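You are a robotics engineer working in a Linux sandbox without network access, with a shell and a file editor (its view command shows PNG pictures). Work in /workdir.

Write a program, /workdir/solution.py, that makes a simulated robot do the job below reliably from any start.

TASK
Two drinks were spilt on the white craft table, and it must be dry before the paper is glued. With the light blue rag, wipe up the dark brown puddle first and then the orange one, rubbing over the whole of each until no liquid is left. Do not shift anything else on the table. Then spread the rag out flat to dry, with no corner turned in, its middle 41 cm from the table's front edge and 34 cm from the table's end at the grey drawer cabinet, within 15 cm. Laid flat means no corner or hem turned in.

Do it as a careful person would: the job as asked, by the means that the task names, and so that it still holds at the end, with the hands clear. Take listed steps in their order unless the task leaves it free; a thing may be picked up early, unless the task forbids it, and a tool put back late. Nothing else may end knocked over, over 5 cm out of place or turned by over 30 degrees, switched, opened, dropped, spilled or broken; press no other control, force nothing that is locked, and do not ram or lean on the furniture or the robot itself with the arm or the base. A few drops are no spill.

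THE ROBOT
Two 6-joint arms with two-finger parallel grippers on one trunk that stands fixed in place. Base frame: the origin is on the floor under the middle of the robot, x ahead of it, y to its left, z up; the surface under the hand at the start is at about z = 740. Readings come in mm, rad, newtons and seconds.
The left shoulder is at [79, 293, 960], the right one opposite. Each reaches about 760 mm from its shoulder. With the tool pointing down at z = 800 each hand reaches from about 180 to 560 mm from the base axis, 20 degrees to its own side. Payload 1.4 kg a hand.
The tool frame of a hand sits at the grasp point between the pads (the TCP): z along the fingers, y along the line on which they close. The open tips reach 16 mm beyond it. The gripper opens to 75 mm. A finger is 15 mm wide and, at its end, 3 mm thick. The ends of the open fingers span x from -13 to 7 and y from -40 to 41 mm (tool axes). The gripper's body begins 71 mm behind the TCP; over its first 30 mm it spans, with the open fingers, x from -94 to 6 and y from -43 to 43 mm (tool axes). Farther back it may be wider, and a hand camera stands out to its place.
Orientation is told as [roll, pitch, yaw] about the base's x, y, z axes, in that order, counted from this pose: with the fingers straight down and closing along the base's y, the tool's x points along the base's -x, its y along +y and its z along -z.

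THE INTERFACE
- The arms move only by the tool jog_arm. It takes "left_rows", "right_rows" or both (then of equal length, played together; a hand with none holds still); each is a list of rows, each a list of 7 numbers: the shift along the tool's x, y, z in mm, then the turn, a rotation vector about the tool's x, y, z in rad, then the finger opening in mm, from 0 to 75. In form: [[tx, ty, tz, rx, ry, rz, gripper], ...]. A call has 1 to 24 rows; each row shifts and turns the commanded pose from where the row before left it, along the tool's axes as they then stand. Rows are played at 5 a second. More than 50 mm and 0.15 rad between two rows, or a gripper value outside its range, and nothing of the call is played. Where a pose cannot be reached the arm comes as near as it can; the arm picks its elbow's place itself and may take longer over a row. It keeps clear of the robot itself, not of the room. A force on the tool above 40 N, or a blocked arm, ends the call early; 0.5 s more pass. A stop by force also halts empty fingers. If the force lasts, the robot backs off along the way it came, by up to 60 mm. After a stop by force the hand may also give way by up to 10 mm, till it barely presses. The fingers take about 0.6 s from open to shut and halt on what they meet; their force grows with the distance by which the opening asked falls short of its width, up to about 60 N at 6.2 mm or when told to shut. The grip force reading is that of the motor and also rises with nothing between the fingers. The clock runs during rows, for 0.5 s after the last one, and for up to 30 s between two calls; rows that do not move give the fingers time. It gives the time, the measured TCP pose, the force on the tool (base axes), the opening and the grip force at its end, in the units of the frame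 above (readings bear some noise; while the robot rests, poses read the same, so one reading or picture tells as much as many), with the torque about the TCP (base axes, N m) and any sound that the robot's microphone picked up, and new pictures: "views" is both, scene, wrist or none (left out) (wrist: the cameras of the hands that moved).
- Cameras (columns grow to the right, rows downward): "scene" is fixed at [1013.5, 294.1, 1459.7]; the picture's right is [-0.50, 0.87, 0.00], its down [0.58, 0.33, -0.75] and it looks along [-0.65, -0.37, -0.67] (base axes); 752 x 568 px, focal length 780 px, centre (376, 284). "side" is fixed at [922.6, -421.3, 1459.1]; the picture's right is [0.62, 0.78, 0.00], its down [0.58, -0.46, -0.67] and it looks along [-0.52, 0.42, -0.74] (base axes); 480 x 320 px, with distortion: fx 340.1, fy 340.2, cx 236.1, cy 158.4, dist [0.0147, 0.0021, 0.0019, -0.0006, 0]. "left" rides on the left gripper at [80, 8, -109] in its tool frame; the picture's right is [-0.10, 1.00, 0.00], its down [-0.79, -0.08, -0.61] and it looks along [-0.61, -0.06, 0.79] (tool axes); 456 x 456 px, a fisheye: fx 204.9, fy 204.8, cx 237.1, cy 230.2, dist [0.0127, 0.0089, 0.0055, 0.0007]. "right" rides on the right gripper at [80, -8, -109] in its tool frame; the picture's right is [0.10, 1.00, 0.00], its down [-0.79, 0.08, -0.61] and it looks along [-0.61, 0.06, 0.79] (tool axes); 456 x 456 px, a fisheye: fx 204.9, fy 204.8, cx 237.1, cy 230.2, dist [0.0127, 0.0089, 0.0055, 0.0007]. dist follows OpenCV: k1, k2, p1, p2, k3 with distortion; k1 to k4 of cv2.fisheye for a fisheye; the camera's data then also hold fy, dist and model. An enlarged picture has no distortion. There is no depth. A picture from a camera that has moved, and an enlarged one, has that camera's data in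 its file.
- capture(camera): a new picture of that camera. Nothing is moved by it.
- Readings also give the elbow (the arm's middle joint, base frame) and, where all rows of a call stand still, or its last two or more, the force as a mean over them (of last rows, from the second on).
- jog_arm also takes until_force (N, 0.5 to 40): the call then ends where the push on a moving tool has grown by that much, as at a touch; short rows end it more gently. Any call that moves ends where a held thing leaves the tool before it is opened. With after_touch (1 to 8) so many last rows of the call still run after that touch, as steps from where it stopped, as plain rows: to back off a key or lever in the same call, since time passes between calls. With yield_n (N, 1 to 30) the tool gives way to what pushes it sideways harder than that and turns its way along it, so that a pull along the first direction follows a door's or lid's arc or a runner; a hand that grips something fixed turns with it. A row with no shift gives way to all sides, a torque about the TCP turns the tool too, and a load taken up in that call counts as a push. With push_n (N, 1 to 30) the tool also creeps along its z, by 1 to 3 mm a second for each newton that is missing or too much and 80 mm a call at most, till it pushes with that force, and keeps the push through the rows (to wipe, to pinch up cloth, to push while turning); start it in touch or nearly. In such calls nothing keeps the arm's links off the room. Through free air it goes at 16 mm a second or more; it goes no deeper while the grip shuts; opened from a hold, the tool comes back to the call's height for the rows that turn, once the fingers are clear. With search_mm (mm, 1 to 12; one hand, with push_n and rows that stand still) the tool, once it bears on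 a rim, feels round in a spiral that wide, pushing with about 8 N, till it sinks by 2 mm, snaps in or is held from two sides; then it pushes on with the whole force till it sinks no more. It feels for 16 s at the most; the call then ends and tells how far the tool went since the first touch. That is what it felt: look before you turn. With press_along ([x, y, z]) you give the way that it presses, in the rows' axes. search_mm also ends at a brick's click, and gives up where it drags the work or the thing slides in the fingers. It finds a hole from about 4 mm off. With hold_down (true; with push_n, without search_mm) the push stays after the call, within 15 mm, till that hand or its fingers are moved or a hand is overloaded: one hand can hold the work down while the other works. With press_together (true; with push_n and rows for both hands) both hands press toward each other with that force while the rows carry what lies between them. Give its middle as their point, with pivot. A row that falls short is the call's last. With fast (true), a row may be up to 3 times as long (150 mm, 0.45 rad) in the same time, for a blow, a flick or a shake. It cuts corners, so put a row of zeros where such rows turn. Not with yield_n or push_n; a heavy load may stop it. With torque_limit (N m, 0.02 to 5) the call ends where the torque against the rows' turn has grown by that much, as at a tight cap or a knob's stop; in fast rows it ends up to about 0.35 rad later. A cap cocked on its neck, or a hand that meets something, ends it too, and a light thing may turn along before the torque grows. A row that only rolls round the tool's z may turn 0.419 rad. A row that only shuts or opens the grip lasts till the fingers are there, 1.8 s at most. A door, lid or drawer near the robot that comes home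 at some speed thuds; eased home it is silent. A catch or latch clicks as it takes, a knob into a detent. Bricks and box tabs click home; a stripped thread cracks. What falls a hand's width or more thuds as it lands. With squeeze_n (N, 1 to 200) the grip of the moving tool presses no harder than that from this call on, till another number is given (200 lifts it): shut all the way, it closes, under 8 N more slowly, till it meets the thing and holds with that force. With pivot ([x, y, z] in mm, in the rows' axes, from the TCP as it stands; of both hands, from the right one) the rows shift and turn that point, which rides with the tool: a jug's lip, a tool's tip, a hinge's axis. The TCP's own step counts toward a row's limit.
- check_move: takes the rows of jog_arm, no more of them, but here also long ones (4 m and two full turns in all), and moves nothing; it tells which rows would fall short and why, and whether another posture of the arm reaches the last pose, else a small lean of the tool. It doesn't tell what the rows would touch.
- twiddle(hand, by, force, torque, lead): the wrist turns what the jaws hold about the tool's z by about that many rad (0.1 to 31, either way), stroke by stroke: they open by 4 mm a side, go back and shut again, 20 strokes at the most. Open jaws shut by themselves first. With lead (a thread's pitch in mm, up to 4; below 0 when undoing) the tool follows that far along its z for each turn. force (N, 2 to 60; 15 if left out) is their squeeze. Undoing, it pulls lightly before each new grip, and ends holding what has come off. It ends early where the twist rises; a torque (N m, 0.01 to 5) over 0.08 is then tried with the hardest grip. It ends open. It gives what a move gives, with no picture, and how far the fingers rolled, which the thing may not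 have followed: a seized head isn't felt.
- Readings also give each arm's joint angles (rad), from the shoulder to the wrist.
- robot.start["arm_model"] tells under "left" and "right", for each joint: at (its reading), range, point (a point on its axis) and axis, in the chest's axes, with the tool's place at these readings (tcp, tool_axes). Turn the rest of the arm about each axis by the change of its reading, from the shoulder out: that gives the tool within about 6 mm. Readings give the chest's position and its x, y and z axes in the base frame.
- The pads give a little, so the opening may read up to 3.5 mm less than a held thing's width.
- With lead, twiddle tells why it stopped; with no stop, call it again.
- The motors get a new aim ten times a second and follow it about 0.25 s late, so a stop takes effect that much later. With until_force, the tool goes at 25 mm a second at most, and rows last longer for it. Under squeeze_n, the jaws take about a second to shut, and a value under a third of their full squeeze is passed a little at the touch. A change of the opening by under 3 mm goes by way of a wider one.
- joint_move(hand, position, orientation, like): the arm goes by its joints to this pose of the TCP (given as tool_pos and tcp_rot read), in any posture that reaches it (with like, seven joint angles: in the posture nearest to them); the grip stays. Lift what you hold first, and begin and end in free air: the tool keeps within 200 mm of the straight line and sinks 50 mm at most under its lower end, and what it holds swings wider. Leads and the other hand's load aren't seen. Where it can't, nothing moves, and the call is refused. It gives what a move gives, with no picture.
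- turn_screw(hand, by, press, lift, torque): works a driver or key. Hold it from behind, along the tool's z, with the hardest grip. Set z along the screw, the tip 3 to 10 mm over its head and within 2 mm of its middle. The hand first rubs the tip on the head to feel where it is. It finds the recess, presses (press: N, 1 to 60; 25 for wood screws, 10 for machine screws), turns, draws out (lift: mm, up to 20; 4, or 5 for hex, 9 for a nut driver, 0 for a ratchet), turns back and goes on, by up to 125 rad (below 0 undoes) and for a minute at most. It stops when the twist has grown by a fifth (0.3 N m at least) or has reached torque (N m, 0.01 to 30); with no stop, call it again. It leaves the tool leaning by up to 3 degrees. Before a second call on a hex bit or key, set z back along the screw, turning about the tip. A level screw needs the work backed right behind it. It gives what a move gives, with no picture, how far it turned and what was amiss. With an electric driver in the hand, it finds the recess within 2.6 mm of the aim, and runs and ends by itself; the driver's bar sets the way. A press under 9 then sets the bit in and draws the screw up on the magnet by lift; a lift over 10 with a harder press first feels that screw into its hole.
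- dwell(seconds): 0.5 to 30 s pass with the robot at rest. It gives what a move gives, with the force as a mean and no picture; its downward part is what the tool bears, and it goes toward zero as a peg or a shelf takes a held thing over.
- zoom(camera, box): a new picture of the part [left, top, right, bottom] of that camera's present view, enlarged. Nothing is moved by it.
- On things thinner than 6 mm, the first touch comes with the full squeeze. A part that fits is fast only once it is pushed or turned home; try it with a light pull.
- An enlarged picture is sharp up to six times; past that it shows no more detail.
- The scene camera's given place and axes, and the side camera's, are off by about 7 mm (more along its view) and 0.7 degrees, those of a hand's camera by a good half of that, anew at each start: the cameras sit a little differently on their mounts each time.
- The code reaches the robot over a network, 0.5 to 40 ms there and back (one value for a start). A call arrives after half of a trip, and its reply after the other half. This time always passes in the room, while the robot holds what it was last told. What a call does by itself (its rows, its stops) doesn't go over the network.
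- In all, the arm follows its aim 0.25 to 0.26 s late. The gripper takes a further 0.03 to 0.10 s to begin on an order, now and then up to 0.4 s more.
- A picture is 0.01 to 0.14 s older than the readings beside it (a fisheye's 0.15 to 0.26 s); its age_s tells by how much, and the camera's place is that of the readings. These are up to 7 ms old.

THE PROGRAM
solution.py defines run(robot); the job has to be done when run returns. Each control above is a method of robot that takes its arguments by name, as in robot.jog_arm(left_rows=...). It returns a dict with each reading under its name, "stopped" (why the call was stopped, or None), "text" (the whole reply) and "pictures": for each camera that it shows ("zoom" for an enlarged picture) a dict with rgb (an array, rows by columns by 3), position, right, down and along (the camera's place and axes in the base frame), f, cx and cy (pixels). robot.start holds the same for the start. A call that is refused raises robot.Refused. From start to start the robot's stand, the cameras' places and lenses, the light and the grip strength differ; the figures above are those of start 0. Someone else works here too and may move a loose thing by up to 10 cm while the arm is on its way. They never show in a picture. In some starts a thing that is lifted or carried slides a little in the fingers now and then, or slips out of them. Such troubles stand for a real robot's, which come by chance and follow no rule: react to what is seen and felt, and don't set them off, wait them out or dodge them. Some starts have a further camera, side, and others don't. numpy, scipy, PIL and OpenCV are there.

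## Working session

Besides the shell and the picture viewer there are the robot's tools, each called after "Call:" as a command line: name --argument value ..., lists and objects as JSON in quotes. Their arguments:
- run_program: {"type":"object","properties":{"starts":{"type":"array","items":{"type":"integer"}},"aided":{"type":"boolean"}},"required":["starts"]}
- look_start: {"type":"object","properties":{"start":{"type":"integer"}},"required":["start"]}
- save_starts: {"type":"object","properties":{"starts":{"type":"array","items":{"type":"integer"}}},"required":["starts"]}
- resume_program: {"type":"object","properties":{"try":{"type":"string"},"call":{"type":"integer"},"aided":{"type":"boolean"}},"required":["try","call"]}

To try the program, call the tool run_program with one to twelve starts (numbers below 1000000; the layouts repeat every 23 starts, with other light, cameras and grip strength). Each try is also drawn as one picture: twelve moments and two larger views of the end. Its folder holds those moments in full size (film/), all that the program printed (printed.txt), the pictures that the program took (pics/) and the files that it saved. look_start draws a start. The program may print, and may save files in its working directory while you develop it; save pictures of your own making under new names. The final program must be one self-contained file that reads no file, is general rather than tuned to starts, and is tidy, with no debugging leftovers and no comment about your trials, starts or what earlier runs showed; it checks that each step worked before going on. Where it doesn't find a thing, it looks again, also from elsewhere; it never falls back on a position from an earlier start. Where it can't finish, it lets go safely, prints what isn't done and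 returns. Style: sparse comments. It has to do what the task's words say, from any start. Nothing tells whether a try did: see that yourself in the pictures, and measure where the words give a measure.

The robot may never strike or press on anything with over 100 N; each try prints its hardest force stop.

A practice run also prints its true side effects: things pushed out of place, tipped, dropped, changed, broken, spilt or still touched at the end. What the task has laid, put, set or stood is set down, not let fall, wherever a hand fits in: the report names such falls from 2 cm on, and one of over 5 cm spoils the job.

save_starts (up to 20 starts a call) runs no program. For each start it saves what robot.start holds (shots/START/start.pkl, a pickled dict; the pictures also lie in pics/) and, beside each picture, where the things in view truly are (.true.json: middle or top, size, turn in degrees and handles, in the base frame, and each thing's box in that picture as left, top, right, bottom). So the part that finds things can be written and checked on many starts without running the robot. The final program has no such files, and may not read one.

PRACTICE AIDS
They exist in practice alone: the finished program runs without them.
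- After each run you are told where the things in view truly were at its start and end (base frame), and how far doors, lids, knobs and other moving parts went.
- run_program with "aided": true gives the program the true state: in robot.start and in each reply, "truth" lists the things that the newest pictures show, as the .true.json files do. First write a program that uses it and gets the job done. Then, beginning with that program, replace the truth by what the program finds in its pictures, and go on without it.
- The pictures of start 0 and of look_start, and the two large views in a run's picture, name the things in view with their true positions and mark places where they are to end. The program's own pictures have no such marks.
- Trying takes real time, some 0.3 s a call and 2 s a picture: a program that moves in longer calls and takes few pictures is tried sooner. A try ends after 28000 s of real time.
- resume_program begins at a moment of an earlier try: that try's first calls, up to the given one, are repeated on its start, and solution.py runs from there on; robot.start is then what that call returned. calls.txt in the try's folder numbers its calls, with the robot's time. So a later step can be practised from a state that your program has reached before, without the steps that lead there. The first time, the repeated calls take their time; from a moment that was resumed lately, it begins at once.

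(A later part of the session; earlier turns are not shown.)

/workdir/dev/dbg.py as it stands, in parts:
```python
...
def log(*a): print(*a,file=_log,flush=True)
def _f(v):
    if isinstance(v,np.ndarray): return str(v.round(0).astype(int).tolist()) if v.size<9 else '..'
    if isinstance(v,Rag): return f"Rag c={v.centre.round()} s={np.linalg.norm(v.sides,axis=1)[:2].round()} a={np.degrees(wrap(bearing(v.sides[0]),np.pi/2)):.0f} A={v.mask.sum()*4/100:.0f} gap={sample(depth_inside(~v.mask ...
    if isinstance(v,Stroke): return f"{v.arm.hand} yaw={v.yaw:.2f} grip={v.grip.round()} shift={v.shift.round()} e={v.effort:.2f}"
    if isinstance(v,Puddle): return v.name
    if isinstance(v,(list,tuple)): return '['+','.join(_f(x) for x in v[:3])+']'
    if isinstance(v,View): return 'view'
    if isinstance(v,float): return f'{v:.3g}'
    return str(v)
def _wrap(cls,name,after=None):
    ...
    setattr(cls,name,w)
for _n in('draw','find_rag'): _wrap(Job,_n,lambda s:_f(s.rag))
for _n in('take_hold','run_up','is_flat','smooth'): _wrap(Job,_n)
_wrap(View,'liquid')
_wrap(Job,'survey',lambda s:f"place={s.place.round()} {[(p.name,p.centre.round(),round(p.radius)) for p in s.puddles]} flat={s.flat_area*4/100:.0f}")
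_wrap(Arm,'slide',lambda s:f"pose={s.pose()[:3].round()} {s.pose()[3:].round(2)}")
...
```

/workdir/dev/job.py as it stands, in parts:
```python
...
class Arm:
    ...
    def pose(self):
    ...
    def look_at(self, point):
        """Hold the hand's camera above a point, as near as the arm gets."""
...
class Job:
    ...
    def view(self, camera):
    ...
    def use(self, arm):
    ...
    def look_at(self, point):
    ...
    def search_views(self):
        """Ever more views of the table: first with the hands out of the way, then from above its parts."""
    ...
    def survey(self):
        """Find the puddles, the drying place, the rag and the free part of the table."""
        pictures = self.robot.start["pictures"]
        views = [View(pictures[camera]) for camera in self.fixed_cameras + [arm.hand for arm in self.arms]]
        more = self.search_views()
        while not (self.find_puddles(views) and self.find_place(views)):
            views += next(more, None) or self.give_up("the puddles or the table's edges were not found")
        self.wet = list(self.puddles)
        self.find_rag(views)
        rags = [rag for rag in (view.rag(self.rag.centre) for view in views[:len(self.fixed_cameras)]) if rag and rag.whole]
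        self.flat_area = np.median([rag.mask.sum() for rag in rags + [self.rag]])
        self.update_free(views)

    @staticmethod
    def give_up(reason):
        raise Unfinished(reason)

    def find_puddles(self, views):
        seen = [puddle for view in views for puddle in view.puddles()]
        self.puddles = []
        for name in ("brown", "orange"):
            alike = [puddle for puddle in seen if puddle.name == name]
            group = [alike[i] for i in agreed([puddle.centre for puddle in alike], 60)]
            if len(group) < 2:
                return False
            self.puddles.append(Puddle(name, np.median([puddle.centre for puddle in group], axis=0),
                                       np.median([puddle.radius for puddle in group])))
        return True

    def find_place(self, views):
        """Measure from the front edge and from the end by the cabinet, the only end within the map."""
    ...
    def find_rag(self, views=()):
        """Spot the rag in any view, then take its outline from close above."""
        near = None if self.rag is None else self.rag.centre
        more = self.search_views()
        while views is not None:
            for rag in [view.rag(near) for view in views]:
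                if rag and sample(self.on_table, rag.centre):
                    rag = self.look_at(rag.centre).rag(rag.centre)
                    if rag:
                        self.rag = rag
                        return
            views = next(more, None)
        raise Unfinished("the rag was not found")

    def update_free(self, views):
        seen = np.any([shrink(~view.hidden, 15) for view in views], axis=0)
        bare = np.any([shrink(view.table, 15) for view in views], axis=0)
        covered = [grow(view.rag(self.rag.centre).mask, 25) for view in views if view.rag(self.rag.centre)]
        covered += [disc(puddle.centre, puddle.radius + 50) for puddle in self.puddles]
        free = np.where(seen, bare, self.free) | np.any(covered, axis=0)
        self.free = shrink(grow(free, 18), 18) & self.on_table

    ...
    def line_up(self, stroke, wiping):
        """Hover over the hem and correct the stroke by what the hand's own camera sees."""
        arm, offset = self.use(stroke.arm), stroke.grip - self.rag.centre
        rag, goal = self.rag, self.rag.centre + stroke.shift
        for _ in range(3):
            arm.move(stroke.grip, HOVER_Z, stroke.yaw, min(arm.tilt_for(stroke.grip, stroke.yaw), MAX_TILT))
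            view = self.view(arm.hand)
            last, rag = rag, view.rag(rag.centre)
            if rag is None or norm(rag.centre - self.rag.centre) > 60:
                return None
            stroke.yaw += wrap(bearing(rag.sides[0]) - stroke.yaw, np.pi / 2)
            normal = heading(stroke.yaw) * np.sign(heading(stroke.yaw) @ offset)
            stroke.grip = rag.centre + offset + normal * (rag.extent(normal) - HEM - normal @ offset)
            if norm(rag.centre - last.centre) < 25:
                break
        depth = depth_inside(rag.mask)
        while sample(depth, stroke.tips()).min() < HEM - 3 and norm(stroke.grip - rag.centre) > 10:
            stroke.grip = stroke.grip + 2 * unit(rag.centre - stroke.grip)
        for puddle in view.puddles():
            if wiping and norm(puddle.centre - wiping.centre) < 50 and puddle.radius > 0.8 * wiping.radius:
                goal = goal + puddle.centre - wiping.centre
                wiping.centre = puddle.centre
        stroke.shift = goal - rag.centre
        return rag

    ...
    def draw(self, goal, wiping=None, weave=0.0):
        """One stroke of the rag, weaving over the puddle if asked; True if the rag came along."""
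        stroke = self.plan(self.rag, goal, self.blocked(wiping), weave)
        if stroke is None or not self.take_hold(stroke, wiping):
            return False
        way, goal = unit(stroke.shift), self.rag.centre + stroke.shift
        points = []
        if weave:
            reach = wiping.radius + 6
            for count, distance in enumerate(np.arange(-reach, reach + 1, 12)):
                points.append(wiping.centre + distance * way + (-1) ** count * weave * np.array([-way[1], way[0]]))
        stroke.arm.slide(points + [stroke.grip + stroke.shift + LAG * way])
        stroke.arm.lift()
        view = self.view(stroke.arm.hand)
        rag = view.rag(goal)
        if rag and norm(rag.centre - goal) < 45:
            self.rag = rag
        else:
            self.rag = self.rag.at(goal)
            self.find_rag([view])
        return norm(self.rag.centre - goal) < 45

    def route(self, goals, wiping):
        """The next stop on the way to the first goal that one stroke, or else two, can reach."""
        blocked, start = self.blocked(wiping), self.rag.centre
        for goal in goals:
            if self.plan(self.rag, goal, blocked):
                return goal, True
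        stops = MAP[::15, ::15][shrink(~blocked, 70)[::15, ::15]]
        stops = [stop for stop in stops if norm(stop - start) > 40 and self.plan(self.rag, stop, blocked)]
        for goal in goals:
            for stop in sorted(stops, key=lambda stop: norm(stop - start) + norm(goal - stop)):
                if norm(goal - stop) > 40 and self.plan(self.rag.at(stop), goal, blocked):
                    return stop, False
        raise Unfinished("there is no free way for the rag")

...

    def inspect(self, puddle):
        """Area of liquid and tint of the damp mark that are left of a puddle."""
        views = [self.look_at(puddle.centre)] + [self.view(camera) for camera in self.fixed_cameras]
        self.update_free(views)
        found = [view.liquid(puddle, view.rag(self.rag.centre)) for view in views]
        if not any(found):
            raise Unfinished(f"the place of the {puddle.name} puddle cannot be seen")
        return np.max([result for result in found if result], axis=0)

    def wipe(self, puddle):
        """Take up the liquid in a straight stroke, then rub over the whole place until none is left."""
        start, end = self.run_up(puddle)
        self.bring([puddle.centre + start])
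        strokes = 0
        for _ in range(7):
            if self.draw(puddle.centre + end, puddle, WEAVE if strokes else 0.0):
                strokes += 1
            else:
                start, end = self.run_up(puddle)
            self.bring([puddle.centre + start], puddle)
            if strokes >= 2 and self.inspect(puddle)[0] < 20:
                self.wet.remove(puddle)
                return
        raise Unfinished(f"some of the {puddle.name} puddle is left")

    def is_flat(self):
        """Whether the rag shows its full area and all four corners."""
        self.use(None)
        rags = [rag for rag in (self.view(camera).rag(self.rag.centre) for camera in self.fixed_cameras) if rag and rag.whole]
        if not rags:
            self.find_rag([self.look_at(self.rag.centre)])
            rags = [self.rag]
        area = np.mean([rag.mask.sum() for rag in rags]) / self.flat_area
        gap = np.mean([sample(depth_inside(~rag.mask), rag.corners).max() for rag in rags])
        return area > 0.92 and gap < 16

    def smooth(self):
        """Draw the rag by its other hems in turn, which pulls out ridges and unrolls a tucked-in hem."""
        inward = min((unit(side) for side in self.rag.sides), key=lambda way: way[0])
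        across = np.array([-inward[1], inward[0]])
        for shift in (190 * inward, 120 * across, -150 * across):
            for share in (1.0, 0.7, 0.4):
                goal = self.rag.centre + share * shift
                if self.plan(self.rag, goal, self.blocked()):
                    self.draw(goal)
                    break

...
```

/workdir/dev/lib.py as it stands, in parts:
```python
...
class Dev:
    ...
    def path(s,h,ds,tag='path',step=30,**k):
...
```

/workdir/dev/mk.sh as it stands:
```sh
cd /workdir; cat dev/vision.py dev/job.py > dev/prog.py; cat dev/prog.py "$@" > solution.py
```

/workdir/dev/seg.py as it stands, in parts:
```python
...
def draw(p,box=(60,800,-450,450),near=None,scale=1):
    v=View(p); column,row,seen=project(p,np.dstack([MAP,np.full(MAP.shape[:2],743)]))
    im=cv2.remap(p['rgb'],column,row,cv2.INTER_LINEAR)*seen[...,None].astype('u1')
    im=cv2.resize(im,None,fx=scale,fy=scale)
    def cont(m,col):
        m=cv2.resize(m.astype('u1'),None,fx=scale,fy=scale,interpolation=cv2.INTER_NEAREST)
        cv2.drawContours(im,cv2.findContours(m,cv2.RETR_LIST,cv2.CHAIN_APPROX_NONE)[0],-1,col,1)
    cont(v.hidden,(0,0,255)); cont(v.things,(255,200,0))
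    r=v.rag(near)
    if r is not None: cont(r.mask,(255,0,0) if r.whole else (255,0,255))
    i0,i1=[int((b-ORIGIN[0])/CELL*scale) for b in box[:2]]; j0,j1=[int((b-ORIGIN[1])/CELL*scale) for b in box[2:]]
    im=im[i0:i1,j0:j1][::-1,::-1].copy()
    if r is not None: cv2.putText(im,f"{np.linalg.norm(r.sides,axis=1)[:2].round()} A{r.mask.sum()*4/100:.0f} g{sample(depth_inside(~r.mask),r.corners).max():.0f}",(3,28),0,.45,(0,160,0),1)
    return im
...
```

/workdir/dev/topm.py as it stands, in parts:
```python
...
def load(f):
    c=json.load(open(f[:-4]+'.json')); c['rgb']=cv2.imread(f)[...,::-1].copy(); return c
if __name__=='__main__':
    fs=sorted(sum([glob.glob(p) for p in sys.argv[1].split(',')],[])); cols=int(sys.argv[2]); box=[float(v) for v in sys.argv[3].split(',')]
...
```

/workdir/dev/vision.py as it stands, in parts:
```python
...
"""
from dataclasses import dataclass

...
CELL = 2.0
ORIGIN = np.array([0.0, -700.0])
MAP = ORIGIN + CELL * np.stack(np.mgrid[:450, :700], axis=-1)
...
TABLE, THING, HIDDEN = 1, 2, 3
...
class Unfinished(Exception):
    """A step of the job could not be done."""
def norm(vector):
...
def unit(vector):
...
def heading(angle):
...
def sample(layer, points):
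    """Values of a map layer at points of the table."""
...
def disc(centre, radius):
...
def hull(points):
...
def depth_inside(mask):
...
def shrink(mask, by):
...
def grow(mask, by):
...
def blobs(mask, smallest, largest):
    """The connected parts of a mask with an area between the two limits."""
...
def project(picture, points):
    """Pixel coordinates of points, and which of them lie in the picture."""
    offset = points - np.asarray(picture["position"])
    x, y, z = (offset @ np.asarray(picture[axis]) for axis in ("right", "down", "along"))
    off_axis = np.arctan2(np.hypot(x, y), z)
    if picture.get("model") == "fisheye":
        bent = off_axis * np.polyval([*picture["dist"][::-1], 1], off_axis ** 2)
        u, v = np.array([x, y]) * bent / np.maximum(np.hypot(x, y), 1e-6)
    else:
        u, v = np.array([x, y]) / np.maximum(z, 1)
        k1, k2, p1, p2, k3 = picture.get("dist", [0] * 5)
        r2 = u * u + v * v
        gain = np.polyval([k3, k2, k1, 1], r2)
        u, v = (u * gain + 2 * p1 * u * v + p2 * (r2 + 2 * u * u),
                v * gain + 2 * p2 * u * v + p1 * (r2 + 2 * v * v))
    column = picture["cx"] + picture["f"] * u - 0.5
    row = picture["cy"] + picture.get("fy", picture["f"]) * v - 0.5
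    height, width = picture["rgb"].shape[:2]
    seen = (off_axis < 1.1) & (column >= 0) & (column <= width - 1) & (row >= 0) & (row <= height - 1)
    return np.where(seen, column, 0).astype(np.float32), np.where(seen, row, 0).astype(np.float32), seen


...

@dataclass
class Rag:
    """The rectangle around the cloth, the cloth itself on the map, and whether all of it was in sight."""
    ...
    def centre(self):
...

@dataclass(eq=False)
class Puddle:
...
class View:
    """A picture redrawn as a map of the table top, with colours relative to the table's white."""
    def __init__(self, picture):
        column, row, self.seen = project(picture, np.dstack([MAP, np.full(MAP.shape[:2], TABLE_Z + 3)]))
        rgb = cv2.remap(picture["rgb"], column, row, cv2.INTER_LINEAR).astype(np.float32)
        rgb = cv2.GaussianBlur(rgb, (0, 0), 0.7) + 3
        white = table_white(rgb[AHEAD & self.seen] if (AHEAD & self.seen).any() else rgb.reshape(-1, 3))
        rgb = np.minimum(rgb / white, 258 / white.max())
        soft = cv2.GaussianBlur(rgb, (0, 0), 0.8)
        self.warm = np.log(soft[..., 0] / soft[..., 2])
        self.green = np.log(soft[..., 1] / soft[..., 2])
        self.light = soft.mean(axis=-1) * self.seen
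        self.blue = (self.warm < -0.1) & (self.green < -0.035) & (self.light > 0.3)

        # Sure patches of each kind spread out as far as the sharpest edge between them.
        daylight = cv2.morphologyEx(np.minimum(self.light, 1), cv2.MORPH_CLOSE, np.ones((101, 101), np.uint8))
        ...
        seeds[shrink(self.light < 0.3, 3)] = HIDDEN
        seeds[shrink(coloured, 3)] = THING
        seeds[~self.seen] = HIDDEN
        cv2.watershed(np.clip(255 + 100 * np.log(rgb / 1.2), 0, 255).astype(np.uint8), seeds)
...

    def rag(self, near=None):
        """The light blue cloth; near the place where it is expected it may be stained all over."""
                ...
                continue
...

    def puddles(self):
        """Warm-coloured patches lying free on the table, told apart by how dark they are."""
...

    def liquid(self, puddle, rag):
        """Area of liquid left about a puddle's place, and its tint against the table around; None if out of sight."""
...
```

View /workdir/pics/m.png

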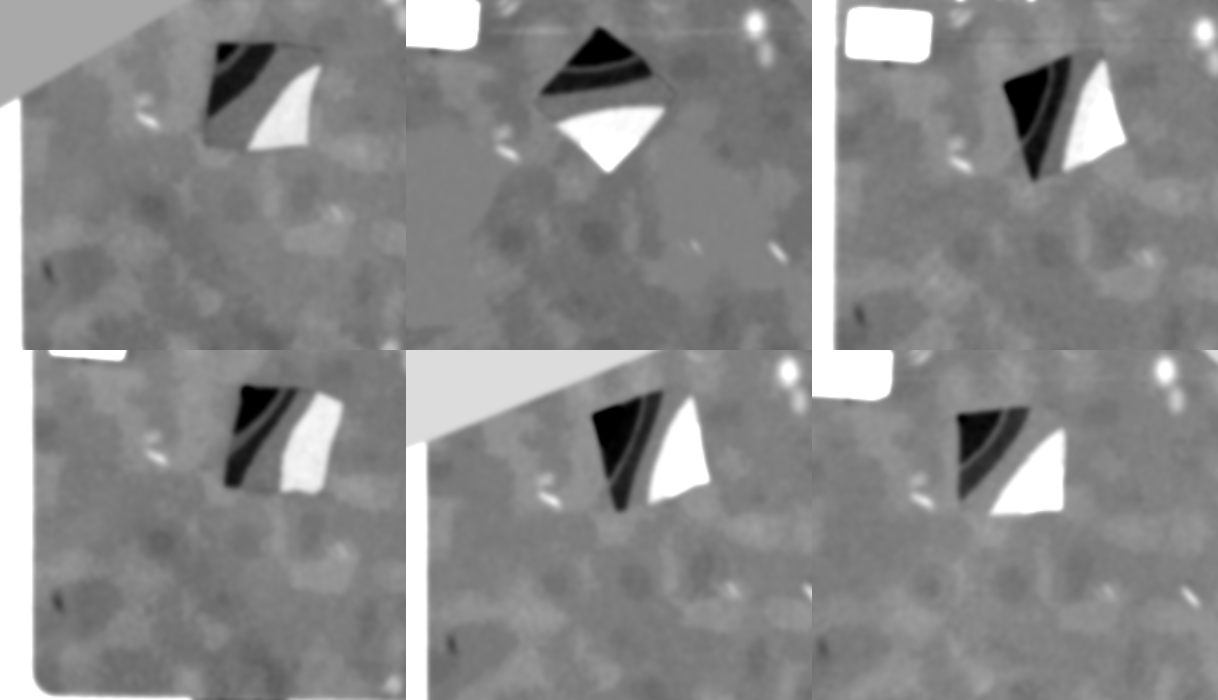

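```bash
cd /workdir && nproc && python - <<'E'
p='dev/vision.py'; s=open(p).read()
s=s.replace('''        seeds[shrink(coloured, 3)] = THING
''','''        seeds[shrink(coloured | self.dim_islands(), 3)] = THING
''')
s=s.replace('''    def rag(self, near=None):''','''    def dim_islands(self):
        """Even patches set off from brighter ground by a sharp edge, as the soaked rag is and a shadow is not."""
        lit = self.light > 0.33
        even = np.hypot(*np.gradient(np.log(self.light + 0.01))) < 0.04
        islands = np.zeros_like(lit)
        for patch in blobs(even & lit, 3000, 30000):
            reach = depth_inside(~patch)
            rim = self.light[(reach > 6) & (reach < 11) & lit]
            if rim.size and np.median(rim) > 1.15 * np.median(self.light[patch & ~shrink(patch, 4)]):
                islands |= patch
        return islands

    def rag(self, near=None):''')
open(p,'w').write(s)
E
cat > dev/t3.py <<'E'
import sys,glob,pickle,os; sys.path.insert(0,'dev')
from vision import *
from topm import load
from multiprocessing import Pool
cv2.setNumThreads(1)
def one(d):
    out=[]; near=None
    for f in sorted(glob.glob(d+'/pics/*.png'))[4:]:
        p=load(f); v=View(p); r=None
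        cands=[near] if near is not None else [None]
        if 'left' in f or 'right' in f:
            a=np.array(p['along']); o=np.array(p['position']); cands.append((o+a*(743-o[2])/a[2])[:2])
        cands+=[np.array(q) for q in[(550,-20),(360,-140),(360,20),(350,200)]]
        for c in cands:
            r=v.rag(c)
            if r: break
        g=None
        if r:
            near=r.centre
            q=dict(p); q['rgb']=np.repeat(p['rgb'].mean(-1,keepdims=True).astype('u1'),3,-1); g=View(q).rag(near)
        D=lambda r: r and (r.centre.round().tolist(),np.linalg.norm(r.sides,axis=1)[:2].round().tolist(),int(r.mask.sum()*4/100),r.whole)
        out.append((f,D(r),D(g)))
    return out
if __name__=='__main__':
    R=sum(Pool().map(one,sorted(glob.glob(sys.argv[1]))),[]); pickle.dump(R,open('/tmp/t3.pkl','wb'))
    bad=lambda r: r is None or min(r[1])<132 or max(r[1])>172
    print(len(R),'colour bad',sum(bad(r) for _,r,_ in R),'grey bad',sum(bad(g) for _,r,g in R if not bad(r)))
    for f,r,g in R:
        if bad(r) or bad(g): print(f[5:].replace('/pics',''),r,'| grey',g)
E
time python dev/t3.py 'runs/012*' | cut -c1-150 | head -90
```

```text
2
275 colour bad 32 grey bad 36
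012_start0/012_left.png None | grey None
012_start0/018_left.png ([421.0, 188.0], [155.0, 156.0], 241, True) | grey None
012_start0/024_left.png None | grey None
012_start0/048_left.png ([428.0, 132.0], [292.0, 153.0], 386, False) | grey ([428.0, 130.0], [289.0, 153.0], 381, False)
012_start0/063_left.png ([372.0, 20.0], [154.0, 149.0], 209, False) | grey None
012_start0/081_left.png ([417.0, 135.0], [290.0, 152.0], 386, False) | grey ([417.0, 135.0], [290.0, 153.0], 384, False)
012_start0/120_right.png None | grey None
012_start0/168_right.png None | grey None
012_start0/182_right.png ([355.0, -90.0], [148.0, 129.0], 171, False) | grey ([355.0, -90.0], [148.0, 129.0], 171, False)
012_start1/012_left.png None | grey None
012_start1/015_left.png ([326.0, 233.0], [150.0, 154.0], 227, False) | grey None
012_start1/018_left.png ([325.0, 232.0], [152.0, 152.0], 233, True) | grey None
012_start1/024_left.png ([328.0, 184.0], [259.0, 151.0], 351, False) | grey ([327.0, 182.0], [254.0, 152.0], 327, False)
012_start1/049_left.png ([291.0, 160.0], [298.0, 148.0], 386, False) | grey ([292.0, 160.0], [296.0, 150.0], 385, False)
012_start1/072_side.png ([311.0, 221.0], [152.0, 152.0], 226, True) | grey None
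012_start1/080_left.png ([293.0, 161.0], [297.0, 149.0], 386, False) | grey ([293.0, 161.0], [296.0, 150.0], 386, False)
012_start1/114_left.png ([359.0, -104.0], [156.0, 150.0], 213, False) | grey ([337.0, -99.0], [157.0, 107.0], 164, False)
012_start1/123_right.png ([392.0, 111.0], [165.0, 131.0], 222, False) | grey ([392.0, 111.0], [165.0, 131.0], 222, False)
012_start1/130_right.png None | grey None
012_start1/154_right.png ([412.0, 120.0], [182.0, 159.0], 274, False) | grey ([412.0, 120.0], [182.0, 159.0], 274, False)
012_start1/159_left.png ([372.0, 70.0], [156.0, 155.0], 231, True) | grey None
012_start1/168_left.png ([591.0, 6.0], [169.0, 251.0], 326, False) | grey ([590.0, 7.0], [169.0, 251.0], 326, False)
012_start1/171_left.png ([545.0, 33.0], [151.0, 151.0], 232, True) | grey None
012_start2/012_left.png ([485.0, 212.0], [144.0, 149.0], 197, False) | grey None
012_start2/016_left.png ([322.0, 179.0], [147.0, 154.0], 221, False) | grey None
012_start2/018_left.png ([317.0, 173.0], [151.0, 151.0], 227, True) | grey None
012_start2/024_left.png None | grey None
012_start2/028_left.png ([308.0, 14.0], [150.0, 154.0], 232, True) | grey None
012_start2/036_left.png ([349.0, -26.0], [253.0, 196.0], 338, False) | grey ([312.0, 21.0], [145.0, 145.0], 197, False)
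012_start2/048_left.png ([307.0, 109.0], [281.0, 149.0], 345, False) | grey ([308.0, 109.0], [279.0, 150.0], 345, False)
012_start2/054_left.png ([307.0, 9.0], [149.0, 153.0], 227, True) | grey None
012_start2/062_left.png ([344.0, -27.0], [245.0, 192.0], 327, False) | grey ([309.0, 15.0], [145.0, 147.0], 197, False)
012_start2/068_left.png ([305.0, 160.0], [133.0, 150.0], 170, False) | grey ([306.0, 157.0], [128.0, 150.0], 160, True)
012_start2/078_left.png ([310.0, 115.0], [274.0, 149.0], 345, False) | grey ([310.0, 115.0], [274.0, 150.0], 347, False)
012_start2/087_right.png ([341.0, 9.0], [155.0, 160.0], 238, False) | grey None
012_start2/097_right.png ([340.0, -146.0], [155.0, 146.0], 184, False) | grey None
012_start2/105_right.png ([333.0, -130.0], [199.0, 152.0], 264, False) | grey ([333.0, -130.0], [199.0, 152.0], 264, False)
012_start2/109_right.png ([346.0, -19.0], [158.0, 150.0], 242, True) | grey None
012_start2/130_right.png ([355.0, -154.0], [159.0, 150.0], 232, False) | grey ([350.0, -146.0], [177.0, 150.0], 239, False)
012_start3/012_left.png None | grey None
012_start3/016_left.png ([359.0, 171.0], [143.0, 145.0], 202, False) | grey None
012_start3/018_left.png ([366.0, 172.0], [148.0, 148.0], 217, True) | grey None
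012_start3/024_left.png ([369.0, 137.0], [220.0, 143.0], 280, False) | grey ([369.0, 144.0], [206.0, 144.0], 265, False)
012_start3/042_left.png ([351.0, 173.0], [147.0, 143.0], 207, False) | grey None
012_start3/079_left.png ([340.0, 128.0], [249.0, 140.0], 308, False) | grey ([340.0, 129.0], [249.0, 141.0], 309, False)
012_start3/117_right.png None | grey None
012_start5/012_left.png ([490.0, 212.0], [145.0, 151.0], 198, False) | grey None
012_start5/015_left.png ([324.0, 170.0], [146.0, 152.0], 216, False) | grey None
012_start5/018_left.png ([334.0, 161.0], [153.0, 154.0], 234, True) | grey None
012_start5/024_left.png ([334.0, 161.0], [152.0, 153.0], 232, False) | grey None
012_start5/027_left.png ([317.0, 7.0], [154.0, 156.0], 239, True) | grey None
012_start5/030_left.png ([312.0, 11.0], [153.0, 151.0], 220, False) | grey None
012_start5/048_left.png ([330.0, 111.0], [286.0, 151.0], 371, False) | grey ([331.0, 111.0], [285.0, 152.0], 372, False)
012_start5/054_left.png ([313.0, 3.0], [154.0, 156.0], 239, True) | grey None
012_start5/072_left.png ([336.0, 181.0], [153.0, 152.0], 231, True) | grey None
012_start5/078_left.png ([330.0, 112.0], [286.0, 151.0], 369, False) | grey ([330.0, 112.0], [285.0, 151.0], 369, False)
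012_start5/087_right.png ([367.0, 16.0], [152.0, 144.0], 217, False) | grey None
012_start5/097_right.png ([343.0, -146.0], [150.0, 137.0], 174, False) | grey None
012_start5/117_right.png None | grey None
012_start5/133_right.png ([366.0, -7.0], [152.0, 147.0], 226, True) | grey None
012_start5/139_side.png ([367.0, -14.0], [154.0, 147.0], 231, True) | grey None
012_start7/012_left.png ([490.0, 264.0], [141.0, 153.0], 195, False) | grey None
012_start7/016_left.png ([323.0, 230.0], [146.0, 156.0], 221, False) | grey None
012_start7/018_left.png ([316.0, 214.0], [152.0, 150.0], 225, True) | grey None
012_start7/024_left.png ([320.0, 163.0], [253.0, 146.0], 316, False) | grey ([319.0, 162.0], [252.0, 148.0], 305, False)
012_start7/078_left.png ([310.0, 154.0], [279.0, 145.0], 350, False) | grey ([310.0, 154.0], [280.0, 146.0], 352, False)
012_start7/154_side.png ([385.0, 80.0], [148.0, 116.0], 119, False) | grey ([384.0, 80.0], [147.0, 118.0], 120, False)
012_start7/167_left.png ([560.0, 35.0], [164.0, 175.0], 282, False) | grey ([560.0, 35.0], [164.0, 175.0], 283, False)
real	1m15.769s
user	2m9.476s
sys	0m8.191s
```

```bash
cd /workdir && cat > /tmp/a.py <<'E'
import sys,glob; sys.path.insert(0,'dev')
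from vision import *
from topm import load
L=[('012_start0/pics/048_left',(425,150)),('012_start1/pics/168_left',(560,30)),('012_start2/pics/036_left',(320,10)),('012_start2/pics/105_right',(340,-140)),('012_start0/pics/018_left',(421,188)),('012_start5/pics/054_left',(313,3))]
rows=[[],[],[]]
for f,c in L:
    p=load('runs/'+f+'.png'); v=View(p); i,j=((np.array(c)-ORIGIN)/2).astype(int); sl=(slice(i-105,i+105),slice(j-105,j+105))
    g=np.hypot(*np.gradient(np.log(v.light+0.01)))
    rows[0].append(np.repeat(np.clip(v.light*230,0,255)[sl][::-1,::-1,None],3,-1))
    rows[1].append(np.dstack([g>0.025,g>0.04,g>0.06])[sl][::-1,::-1]*255)
    rows[2].append(np.dstack([v.dim_islands(),v.things,v.hidden])[sl][::-1,::-1]*255)
cv2.imwrite('pics/m.png',np.vstack([np.hstack(r) for r in rows]).astype('u1')[...,::-1])
E
python /tmp/a.py
```

```text
(no output)
```

View /workdir/pics/m.png

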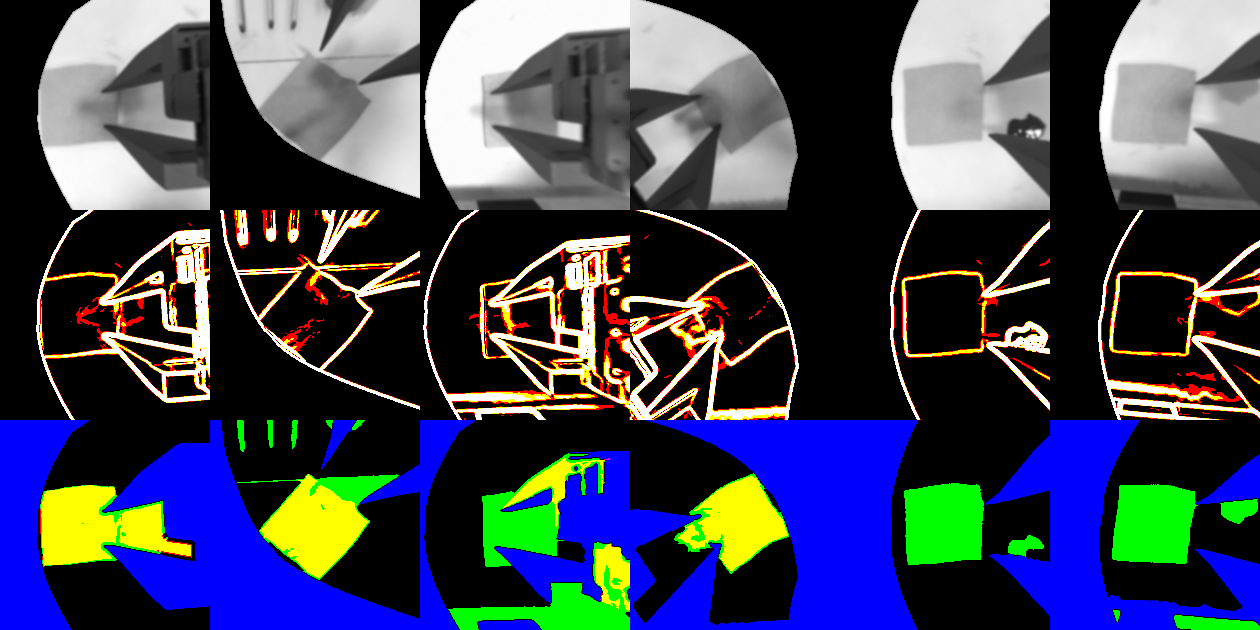

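```bash
cd /workdir && python - <<'E'
p='dev/vision.py'; s=open(p).read()
s=s.replace('''        even = np.hypot(*np.gradient(np.log(self.light + 0.01))) < 0.04
        islands = np.zeros_like(lit)
        for patch in blobs(even & lit, 3000, 30000):
            reach = depth_inside(~patch)
            rim = self.light[(reach > 6) & (reach < 11) & lit]
''','''        even = np.hypot(*np.gradient(np.log(self.light + 0.01))) < 0.03
        islands = np.zeros_like(lit)
        for patch in blobs(shrink(even & lit, 3), 3000, 30000):
            reach = depth_inside(~patch)
            rim = self.light[(reach > 10) & (reach < 15) & lit]
''')
old=s[s.index("@dataclass\nclass Rag:"):s.index("@dataclass(eq=False)")]
new='''def span(values, longest):
    """The range of the values, or, where that is too long, the stretch of it that holds the most."""
    values = np.sort(values)
    counts = np.searchsorted(values, values + longest) - np.arange(len(values))
    first = counts.argmax()
    return np.percentile(values[first:first + counts[first]], [0.3, 99.7])


@dataclass
class Rag:
    corners: np.ndarray  # of the rectangle around the cloth
    mask: np.ndarray
    whole: bool  # all of it was in sight
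    longest: float  # no side can be longer than this

    @property
    def centre(self):
        return self.corners.mean(axis=0)

    @property
    def sides(self):
        return self.corners - np.roll(self.corners, 1, axis=0)

    @property
    def area(self):
        return self.mask.sum() * CELL ** 2

    def at(self, centre):
        return replace(self, corners=self.corners + centre - self.centre)

    def extent(self, way):
        return float(((self.corners - self.centre) @ way).max())

    def bluntness(self):
        """Area in the outermost 15 mm of the bluntest corner, against that of a right angle."""
        reach = MAP[self.mask] @ np.transpose([unit(corner - self.centre) for corner in self.corners])
        return (reach > reach.max(axis=0) - 15).sum(axis=0).max() * CELL ** 2 / 15 ** 2


'''
s=s.replace(old,new).replace("from dataclasses import dataclass","from dataclasses import dataclass, replace")
old=s[s.index("    def rag(self, near=None):"):s.index("    def puddles(self):")]
new='''    def rag(self, known=None):
        """The light blue cloth; where it is known to lie it may be stained all over."""
        best, best_score = None, 0.1
        for core in blobs(shrink(self.things, 5), 4000, 45000):
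            mask = ndimage.binary_fill_holes(grow(core, 12) & self.things)
            rim = grow(mask, 8) & ~grow(mask, 3)
            pale = np.median(self.light[mask]) > 0.33 and np.median(self.warm[mask]) > -0.3
            score = self.blue[mask].mean()
            if known:
                score += 1 - norm(MAP[mask].mean(axis=0) - known.centre) / 200
            if score > best_score and pale and self.table[rim].mean() > 0.4:
                rag = self.outline(mask, rim, known.longest if known else np.inf)
                if norm(rag.sides[0]) < 2.2 * norm(rag.sides[1]) < 2.2 ** 2 * norm(rag.sides[0]):
                    best, best_score = rag, score
        return best

    def outline(self, mask, rim, longest):
        """Fit a rectangle to the cloth; the hems that border on bare table give its direction."""
        slope = np.gradient(cv2.GaussianBlur(mask.astype(np.float32), (0, 0), 2.5))
        outward = (slope[0] + 1j * slope[1])[rim & ~grow(self.hidden, 8)]
        angle = np.angle(np.sum(outward ** 4)) / 4
        axes = np.array([heading(angle), heading(angle + np.pi / 2)])
        (near, far), (right, left) = (span(MAP[mask] @ axis, longest) for axis in axes)
        corners = np.array([[near, right], [far, right], [far, left], [near, left]]) @ axes
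        mask = mask & grow(hull(corners), 5)
        cloth = mask | (hull(MAP[mask]) & ~self.table)
        return Rag(corners, cloth, bool(self.hidden[rim].mean() < 0.02), longest)

'''
s=s.replace(old,new)
old=s[s.index("    def liquid(self"):]
new='''    def is_dry(self, puddle):
        """Whether neither drops nor a film are left about a puddle's place; None if it is out of sight."""
        cloth = blobs(self.things, 6000, np.inf)
        bare = ~grow(np.any([self.hidden, *cloth], axis=0), 8)
        place, wide = disc(puddle.centre, puddle.radius), disc(puddle.centre, puddle.radius + 40)
        if bare[place].mean() < 0.9:
            return None
        tint = self.warm - np.median(self.warm[wide & ~place & bare])
        return bool((tint[wide & bare] > 0.18).sum() * CELL ** 2 < 20 and np.median(tint[place & bare]) < 0.04)
'''
s=s.replace(old,new)
open(p,'w').write(s)
E
python - <<'E'
import re
p='/workdir/dev/t3.py'; s=open(p).read()
s=s.replace("def one(d):","K=lambda c: None if c is None else Rag(np.array([c]*4,float),None,True,168.)\ndef one(d):").replace("v.rag(c)","v.rag(K(c))").replace(".rag(near)",".rag(K(near))").replace("r.whole)","r.whole,round(float(r.bluntness()),2))").replace("bad=lambda r: r is None or min(r[1])<132 or max(r[1])>172","bad=lambda r: r is None or min(r[1])<132 or max(r[1])>164")
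s=s.replace("        p=load(f); v=View(p); r=None","        p=load(f); r=None\n        if p['position'][2]<890: continue\n        v=View(p)")
open(p,'w').write(s)
p='/workdir/dev/seg.py'; s=open(p).read()
s=s.replace("r=v.rag(near)","r=v.rag(None if near is None else Rag(np.array([near]*4,float),None,True,168.))").replace("g{sample(depth_inside(~r.mask),r.corners).max():.0f}","b{r.bluntness():.2f}")
open(p,'w').write(s)
E
time python dev/t3.py 'runs/012*' | cut -c1-160 | head -50; python - <<'E'
import pickle
R=pickle.load(open('/tmp/t3.pkl','rb'))
print(sorted(r[4] for f,r,g in R if r and r[3] and ('scene' in f or 'side' in f)))
print(sorted(r[4] for f,r,g in R if r and r[3] and not('scene' in f or 'side' in f)))
E
```

```text
198 colour bad 7 grey bad 11
012_start0/018_left.png ([421.0, 188.0], [155.0, 156.0], 241, True, 1.92) | grey None
012_start0/100_right.png ([414.0, -147.0], [147.0, 145.0], 213, False, 1.85) | grey None
012_start0/125_right.png ([424.0, -147.0], [149.0, 146.0], 209, False, 1.92) | grey None
012_start0/136_right.png ([367.0, 3.0], [165.0, 151.0], 236, False, 1.78) | grey ([367.0, 4.0], [165.0, 151.0], 237, False, 1.74)
012_start0/182_right.png ([355.0, -90.0], [149.0, 129.0], 168, False, 2.1) | grey ([355.0, -90.0], [148.0, 129.0], 171, False, 1.74)
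012_start1/018_left.png ([325.0, 232.0], [152.0, 152.0], 233, True, 1.92) | grey None
012_start1/106_left.png ([352.0, -112.0], [165.0, 146.0], 232, False, 1.62) | grey ([352.0, -112.0], [165.0, 147.0], 234, False, 1.72)
012_start1/108_left.png ([355.0, -111.0], [164.0, 151.0], 229, False, 2.72) | grey ([355.0, -111.0], [165.0, 151.0], 230, False, 2.79)
012_start1/118_left.png ([375.0, 81.0], [165.0, 149.0], 221, False, 2.35) | grey ([376.0, 81.0], [165.0, 150.0], 221, False, 2.35)
012_start1/123_right.png ([392.0, 111.0], [165.0, 131.0], 222, False, 1.96) | grey ([392.0, 111.0], [165.0, 132.0], 223, False, 2.04)
012_start1/154_right.png ([410.0, 118.0], [167.0, 159.0], 267, False, 1.83) | grey ([410.0, 118.0], [167.0, 159.0], 268, False, 1.83)
012_start2/068_left.png ([305.0, 160.0], [133.0, 150.0], 170, False, 3.0) | grey ([306.0, 154.0], [123.0, 151.0], 153, True, 2.83)
012_start2/109_right.png ([346.0, -19.0], [158.0, 150.0], 241, True, 1.78) | grey ([344.0, -16.0], [165.0, 152.0], 247, False, 2.35)
012_start3/098_right.png ([398.0, -139.0], [150.0, 149.0], 217, False, 1.94) | grey None
012_start3/122_right.png ([401.0, -139.0], [151.0, 143.0], 212, False, 1.76) | grey None
012_start5/097_right.png ([343.0, -146.0], [150.0, 138.0], 175, False, 1.94) | grey None
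012_start7/018_left.png ([316.0, 214.0], [152.0, 150.0], 225, True, 2.12) | grey None
012_start7/154_side.png ([385.0, 80.0], [147.0, 116.0], 117, False, 3.57) | grey ([384.0, 80.0], [147.0, 118.0], 118, False, 3.59)
[1.55, 1.64, 1.64, 1.65, 1.71, 1.71, 1.71, 1.76, 1.76, 1.76, 1.78, 1.78, 1.78, 1.8, 1.87, 1.88, 1.92, 1.92, 1.92, 1.94, 1.96, 1.96, 1.96, 2.04, 2.06, 2.06, 2.06, 2.12, 2.17]
[1.49, 1.51, 1.58, 1.62, 1.62, 1.64, 1.64, 1.64, 1.67, 1.67, 1.67, 1.67, 1.67, 1.69, 1.69, 1.69, 1.71, 1.71, 1.71, 1.72, 1.74, 1.74, 1.74, 1.74, 1.74, 1.74, 1.74, 1.76, 1.76, 1.78, 1.78, 1.78, 1.78, 1.78, 1.8, 1.8, 1.8, 1.81, 1.81, 1.83, 1.83, 1.85, 1.87, 1.87, 1.88, 1.88, 1.88, 1.92, 1.92, 1.92, 1.92, 1.94, 1.94, 1.94, 1.96, 1.96, 1.97, 1.97, 2.01, 2.06, 2.12]
real	0m49.621s
user	1m25.666s
sys	0m5.436s
```

```bash
cd /workdir && cat > /tmp/a.py <<'E'
import sys,glob; sys.path.insert(0,'dev')
from vision import *
from topm import load
L=[('012_start0/pics/100_right',(414,-147)),('012_start0/pics/125_right',(424,-147)),('012_start3/pics/098_right',(398,-139)),('012_start5/pics/097_right',(343,-146)),('012_start0/pics/182_right',(355,-90)),('012_start1/pics/154_right',(410,118))]
rows=[[],[],[]]
for f,c in L:
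    p=load('runs/'+f+'.png'); p['rgb']=np.repeat(p['rgb'].mean(-1,keepdims=True).astype('u1'),3,-1); v=View(p); i,j=((np.array(c)-ORIGIN)/2).astype(int); sl=(slice(i-105,i+105),slice(j-105,j+105))
    g=np.hypot(*np.gradient(np.log(v.light+0.01)))
    rows[0].append(np.repeat(np.clip(v.light*230,0,255)[sl][::-1,::-1,None],3,-1))
    rows[1].append(np.dstack([g>0.02,g>0.03,g>0.05])[sl][::-1,::-1]*255)
    rows[2].append(np.dstack([v.dim_islands(),v.things,v.hidden])[sl][::-1,::-1]*255)
cv2.imwrite('pics/m2.png',np.vstack([np.hstack(r) for r in rows]).astype('u1')[...,::-1])
E
python /tmp/a.py; ls runs/004_start17/pics runs/009_start3/pics runs/009_start7/pics runs/003_start1/pics| grep -v json | tr '\n' ' '
```

```text
runs/003_start1/pics: 000_left.png 000_right.png 000_scene.png 000_side.png  runs/004_start17/pics: 000_left.png 000_right.png 000_scene.png 000_side.png 004_scene.png 005_zoom.png 006_left.png 011_scene.png 012_zoom.png 013_left.png 015_scene.png 016_zoom.png 017_left.png 019_scene.png 020_zoom.png 021_left.png 023_scene.png 024_zoom.png 025_left.png 032_scene.png 033_zoom.png 034_left.png 036_scene.png 037_zoom.png 038_left.png 040_scene.png 041_zoom.png 042_left.png 051_scene.png 052_zoom.png 053_left.png  runs/009_start3/pics: 000_left.png 000_right.png 000_scene.png 000_side.png 002_scene.png 005_left.png 010_left.png 011_scene.png 025_left.png 030_scene.png 031_side.png 032_left.png 033_right.png 034_scene.png 037_right.png 042_right.png 043_scene.png 056_right.png 061_scene.png 062_side.png 063_left.png 064_right.png 067_scene.png 070_scene.png 073_scene.png  runs/009_start7/pics: 000_left.png 000_right.png 000_scene.png 000_side.png 002_scene.png 005_left.png 010_left.png 011_scene.png 025_left.png 030_scene.png 031_side.png 032_left.png 033_right.png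 034_scene.png 037_right.png 042_right.png 043_scene.png 056_right.png 060_scene.png 061_side.png 062_left.png 063_right.png 066_scene.png 069_scene.png 072_scene.png 
```

View /workdir/pics/m2.png

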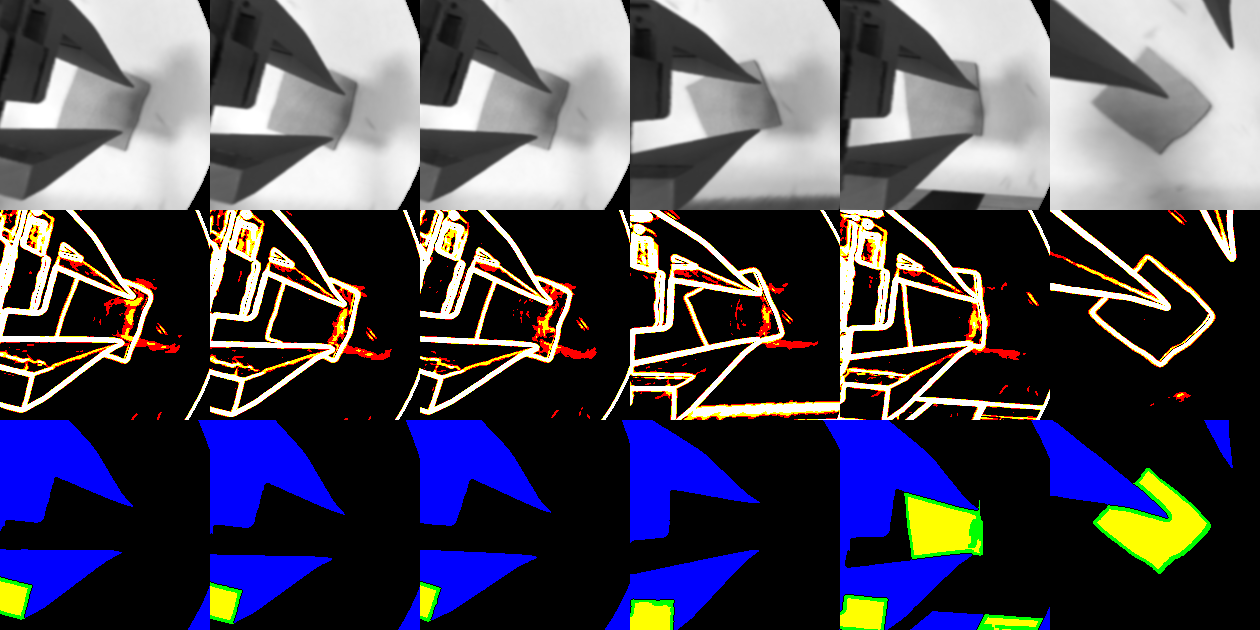

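```bash
cd /workdir && sed -i 's/if rim.size and np.median(rim) > 1.15/if rim.size and np.percentile(rim, 70) > 1.15/' dev/vision.py && python - <<'E'
p='dev/job.py'; s=open(p).read()
old=s[s.index("        more = self.search_views()\n        while not (self.find_puddles"):s.index("    def find_puddles")]
new='''        more = self.search_views()
        while not (self.find_puddles(views) and self.find_place(views)):
            further = next(more, None)
            if further is None:
                raise Unfinished("the puddles or the table's edges were not found")
            views += further
        self.wet = list(self.puddles)
        self.find_rag(views)
        rags = [self.rag] + [rag for rag in (view.rag(self.rag) for view in views[:len(self.fixed_cameras)])
                             if rag and rag.whole]
        self.flat_area = np.median([rag.area for rag in rags])
        self.rag.longest = 1.08 * np.median([norm(side) for rag in rags for side in rag.sides])
        self.update_free(views)

'''
s=s.replace(old,new)
s=s.replace('''        near = None if self.rag is None else self.rag.centre
''','')
s=s.replace("for rag in [view.rag(near) for view in views]:","for rag in [view.rag(self.rag) for view in views]:").replace("self.look_at(rag.centre).rag(rag.centre)","self.look_at(rag.centre).rag(rag)")
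s=s.replace("        covered = [grow(view.rag(self.rag.centre).mask, 25) for view in views if view.rag(self.rag.centre)]\n","        covered = [grow(rag.mask, 25) for rag in (view.rag(self.rag) for view in views) if rag]\n")
s=s.replace("view.rag(rag.centre)","view.rag(rag)")
old=s[s.index("        view = self.view(stroke.arm.hand)\n        rag = view.rag(goal)"):s.index("    def route(")]
new='''        view, self.rag = self.view(stroke.arm.hand), self.rag.at(goal)
        rag = view.rag(self.rag)
        if rag and norm(rag.centre - goal) < 45:
            self.rag = rag
        else:
            self.find_rag([view])
        return norm(self.rag.centre - goal) < 45

'''
s=s.replace(old,new)
old=s[s.index("    def inspect("):s.index("    def wipe(")]
new='''    def is_dry(self, puddle):
        views = [self.look_at(puddle.centre)] + [self.view(camera) for camera in self.fixed_cameras]
        self.update_free(views)
        verdicts = [view.is_dry(puddle) for view in views]
        return True in verdicts and False not in verdicts

'''
s=s.replace(old,new).replace("self.inspect(puddle)[0] < 20","self.is_dry(puddle)")
old=s[s.index("    def is_flat("):s.index("    def smooth(")]
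new='''    def is_flat(self):
        """Whether the rag shows its full area and four sharp corners."""
        self.use(None)
        rags = [self.view(camera).rag(self.rag) for camera in self.fixed_cameras]
        rags = [rag for rag in rags if rag and rag.whole]
        if not rags:
            self.find_rag([self.look_at(self.rag.centre)])
            rags = [self.rag]
        self.rag = max(rags, key=lambda rag: rag.area)
        return self.rag.area > 0.88 * self.flat_area and self.rag.bluntness() < 2.5

'''
s=s.replace(old,new)
open(p,'w').write(s)
p='dev/dbg.py'; s=open(p).read()
s=s.replace("gap={sample(depth_inside(~v.mask), v.corners).max():.0f}","b={v.bluntness():.2f}").replace("_wrap(View,'liquid')","_wrap(View,'is_dry'); _wrap(Arm,'lift',lambda s:f'z={s.pose()[2]:.0f}')").replace("for _n in('draw','find_rag')","for _n in('draw','find_rag','is_flat')").replace("'run_up','is_flat',","'run_up',").replace("flat={s.flat_area*4/100:.0f}","flat={s.flat_area/100:.0f} longest={s.rag.longest:.0f}")
open(p,'w').write(s)
E
sh dev/mk.sh dev/dbg.py; grep -n "\.rag(" dev/job.py; cat > /tmp/a.py <<'E'
import sys,glob; sys.path.insert(0,'dev')
from vision import *
from seg import draw
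from topm import load
ims=[]
for f in ['004_start17/pics/051_scene','009_start3/pics/030_scene','009_start3/pics/061_scene','009_start3/pics/073_scene','009_start7/pics/030_scene','009_start7/pics/060_scene','009_start7/pics/072_scene','010_start3/pics/'+sorted(glob.glob('runs/010_start3/pics/*scene.png'))[-1].split('/')[-1][:-4]]:
    p=load('runs/'+f+'.png'); v=View(p); r=v.rag() or v.rag(Rag(np.array([[450,-50.]]*4),None,1,168)); c=r.centre if r else np.array([450,-50])
    im=draw(p,(c[0]-150,c[0]+150,c[1]-150,c[1]+150),near=c,scale=2); im=cv2.resize(im,(300,300)); cv2.putText(im,f.replace('/pics',''),(3,12),0,.42,(255,0,0),1); ims.append(im)
cv2.imwrite('pics/m.png',np.vstack([np.hstack(ims[:4]),np.hstack(ims[4:])])[...,::-1])
E
python /tmp/a.py
```

```text
164:        rags = [self.rag] + [rag for rag in (view.rag(self.rag) for view in views[:len(self.fixed_cameras)])
203:            for rag in [view.rag(self.rag) for view in views]:
205:                    rag = self.look_at(rag.centre).rag(rag)
215:        covered = [grow(rag.mask, 25) for rag in (view.rag(self.rag) for view in views) if rag]
257:            last, rag = rag, view.rag(rag)
300:        rag = view.rag(self.rag)
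372:        rags = [self.view(camera).rag(self.rag) for camera in self.fixed_cameras]
```

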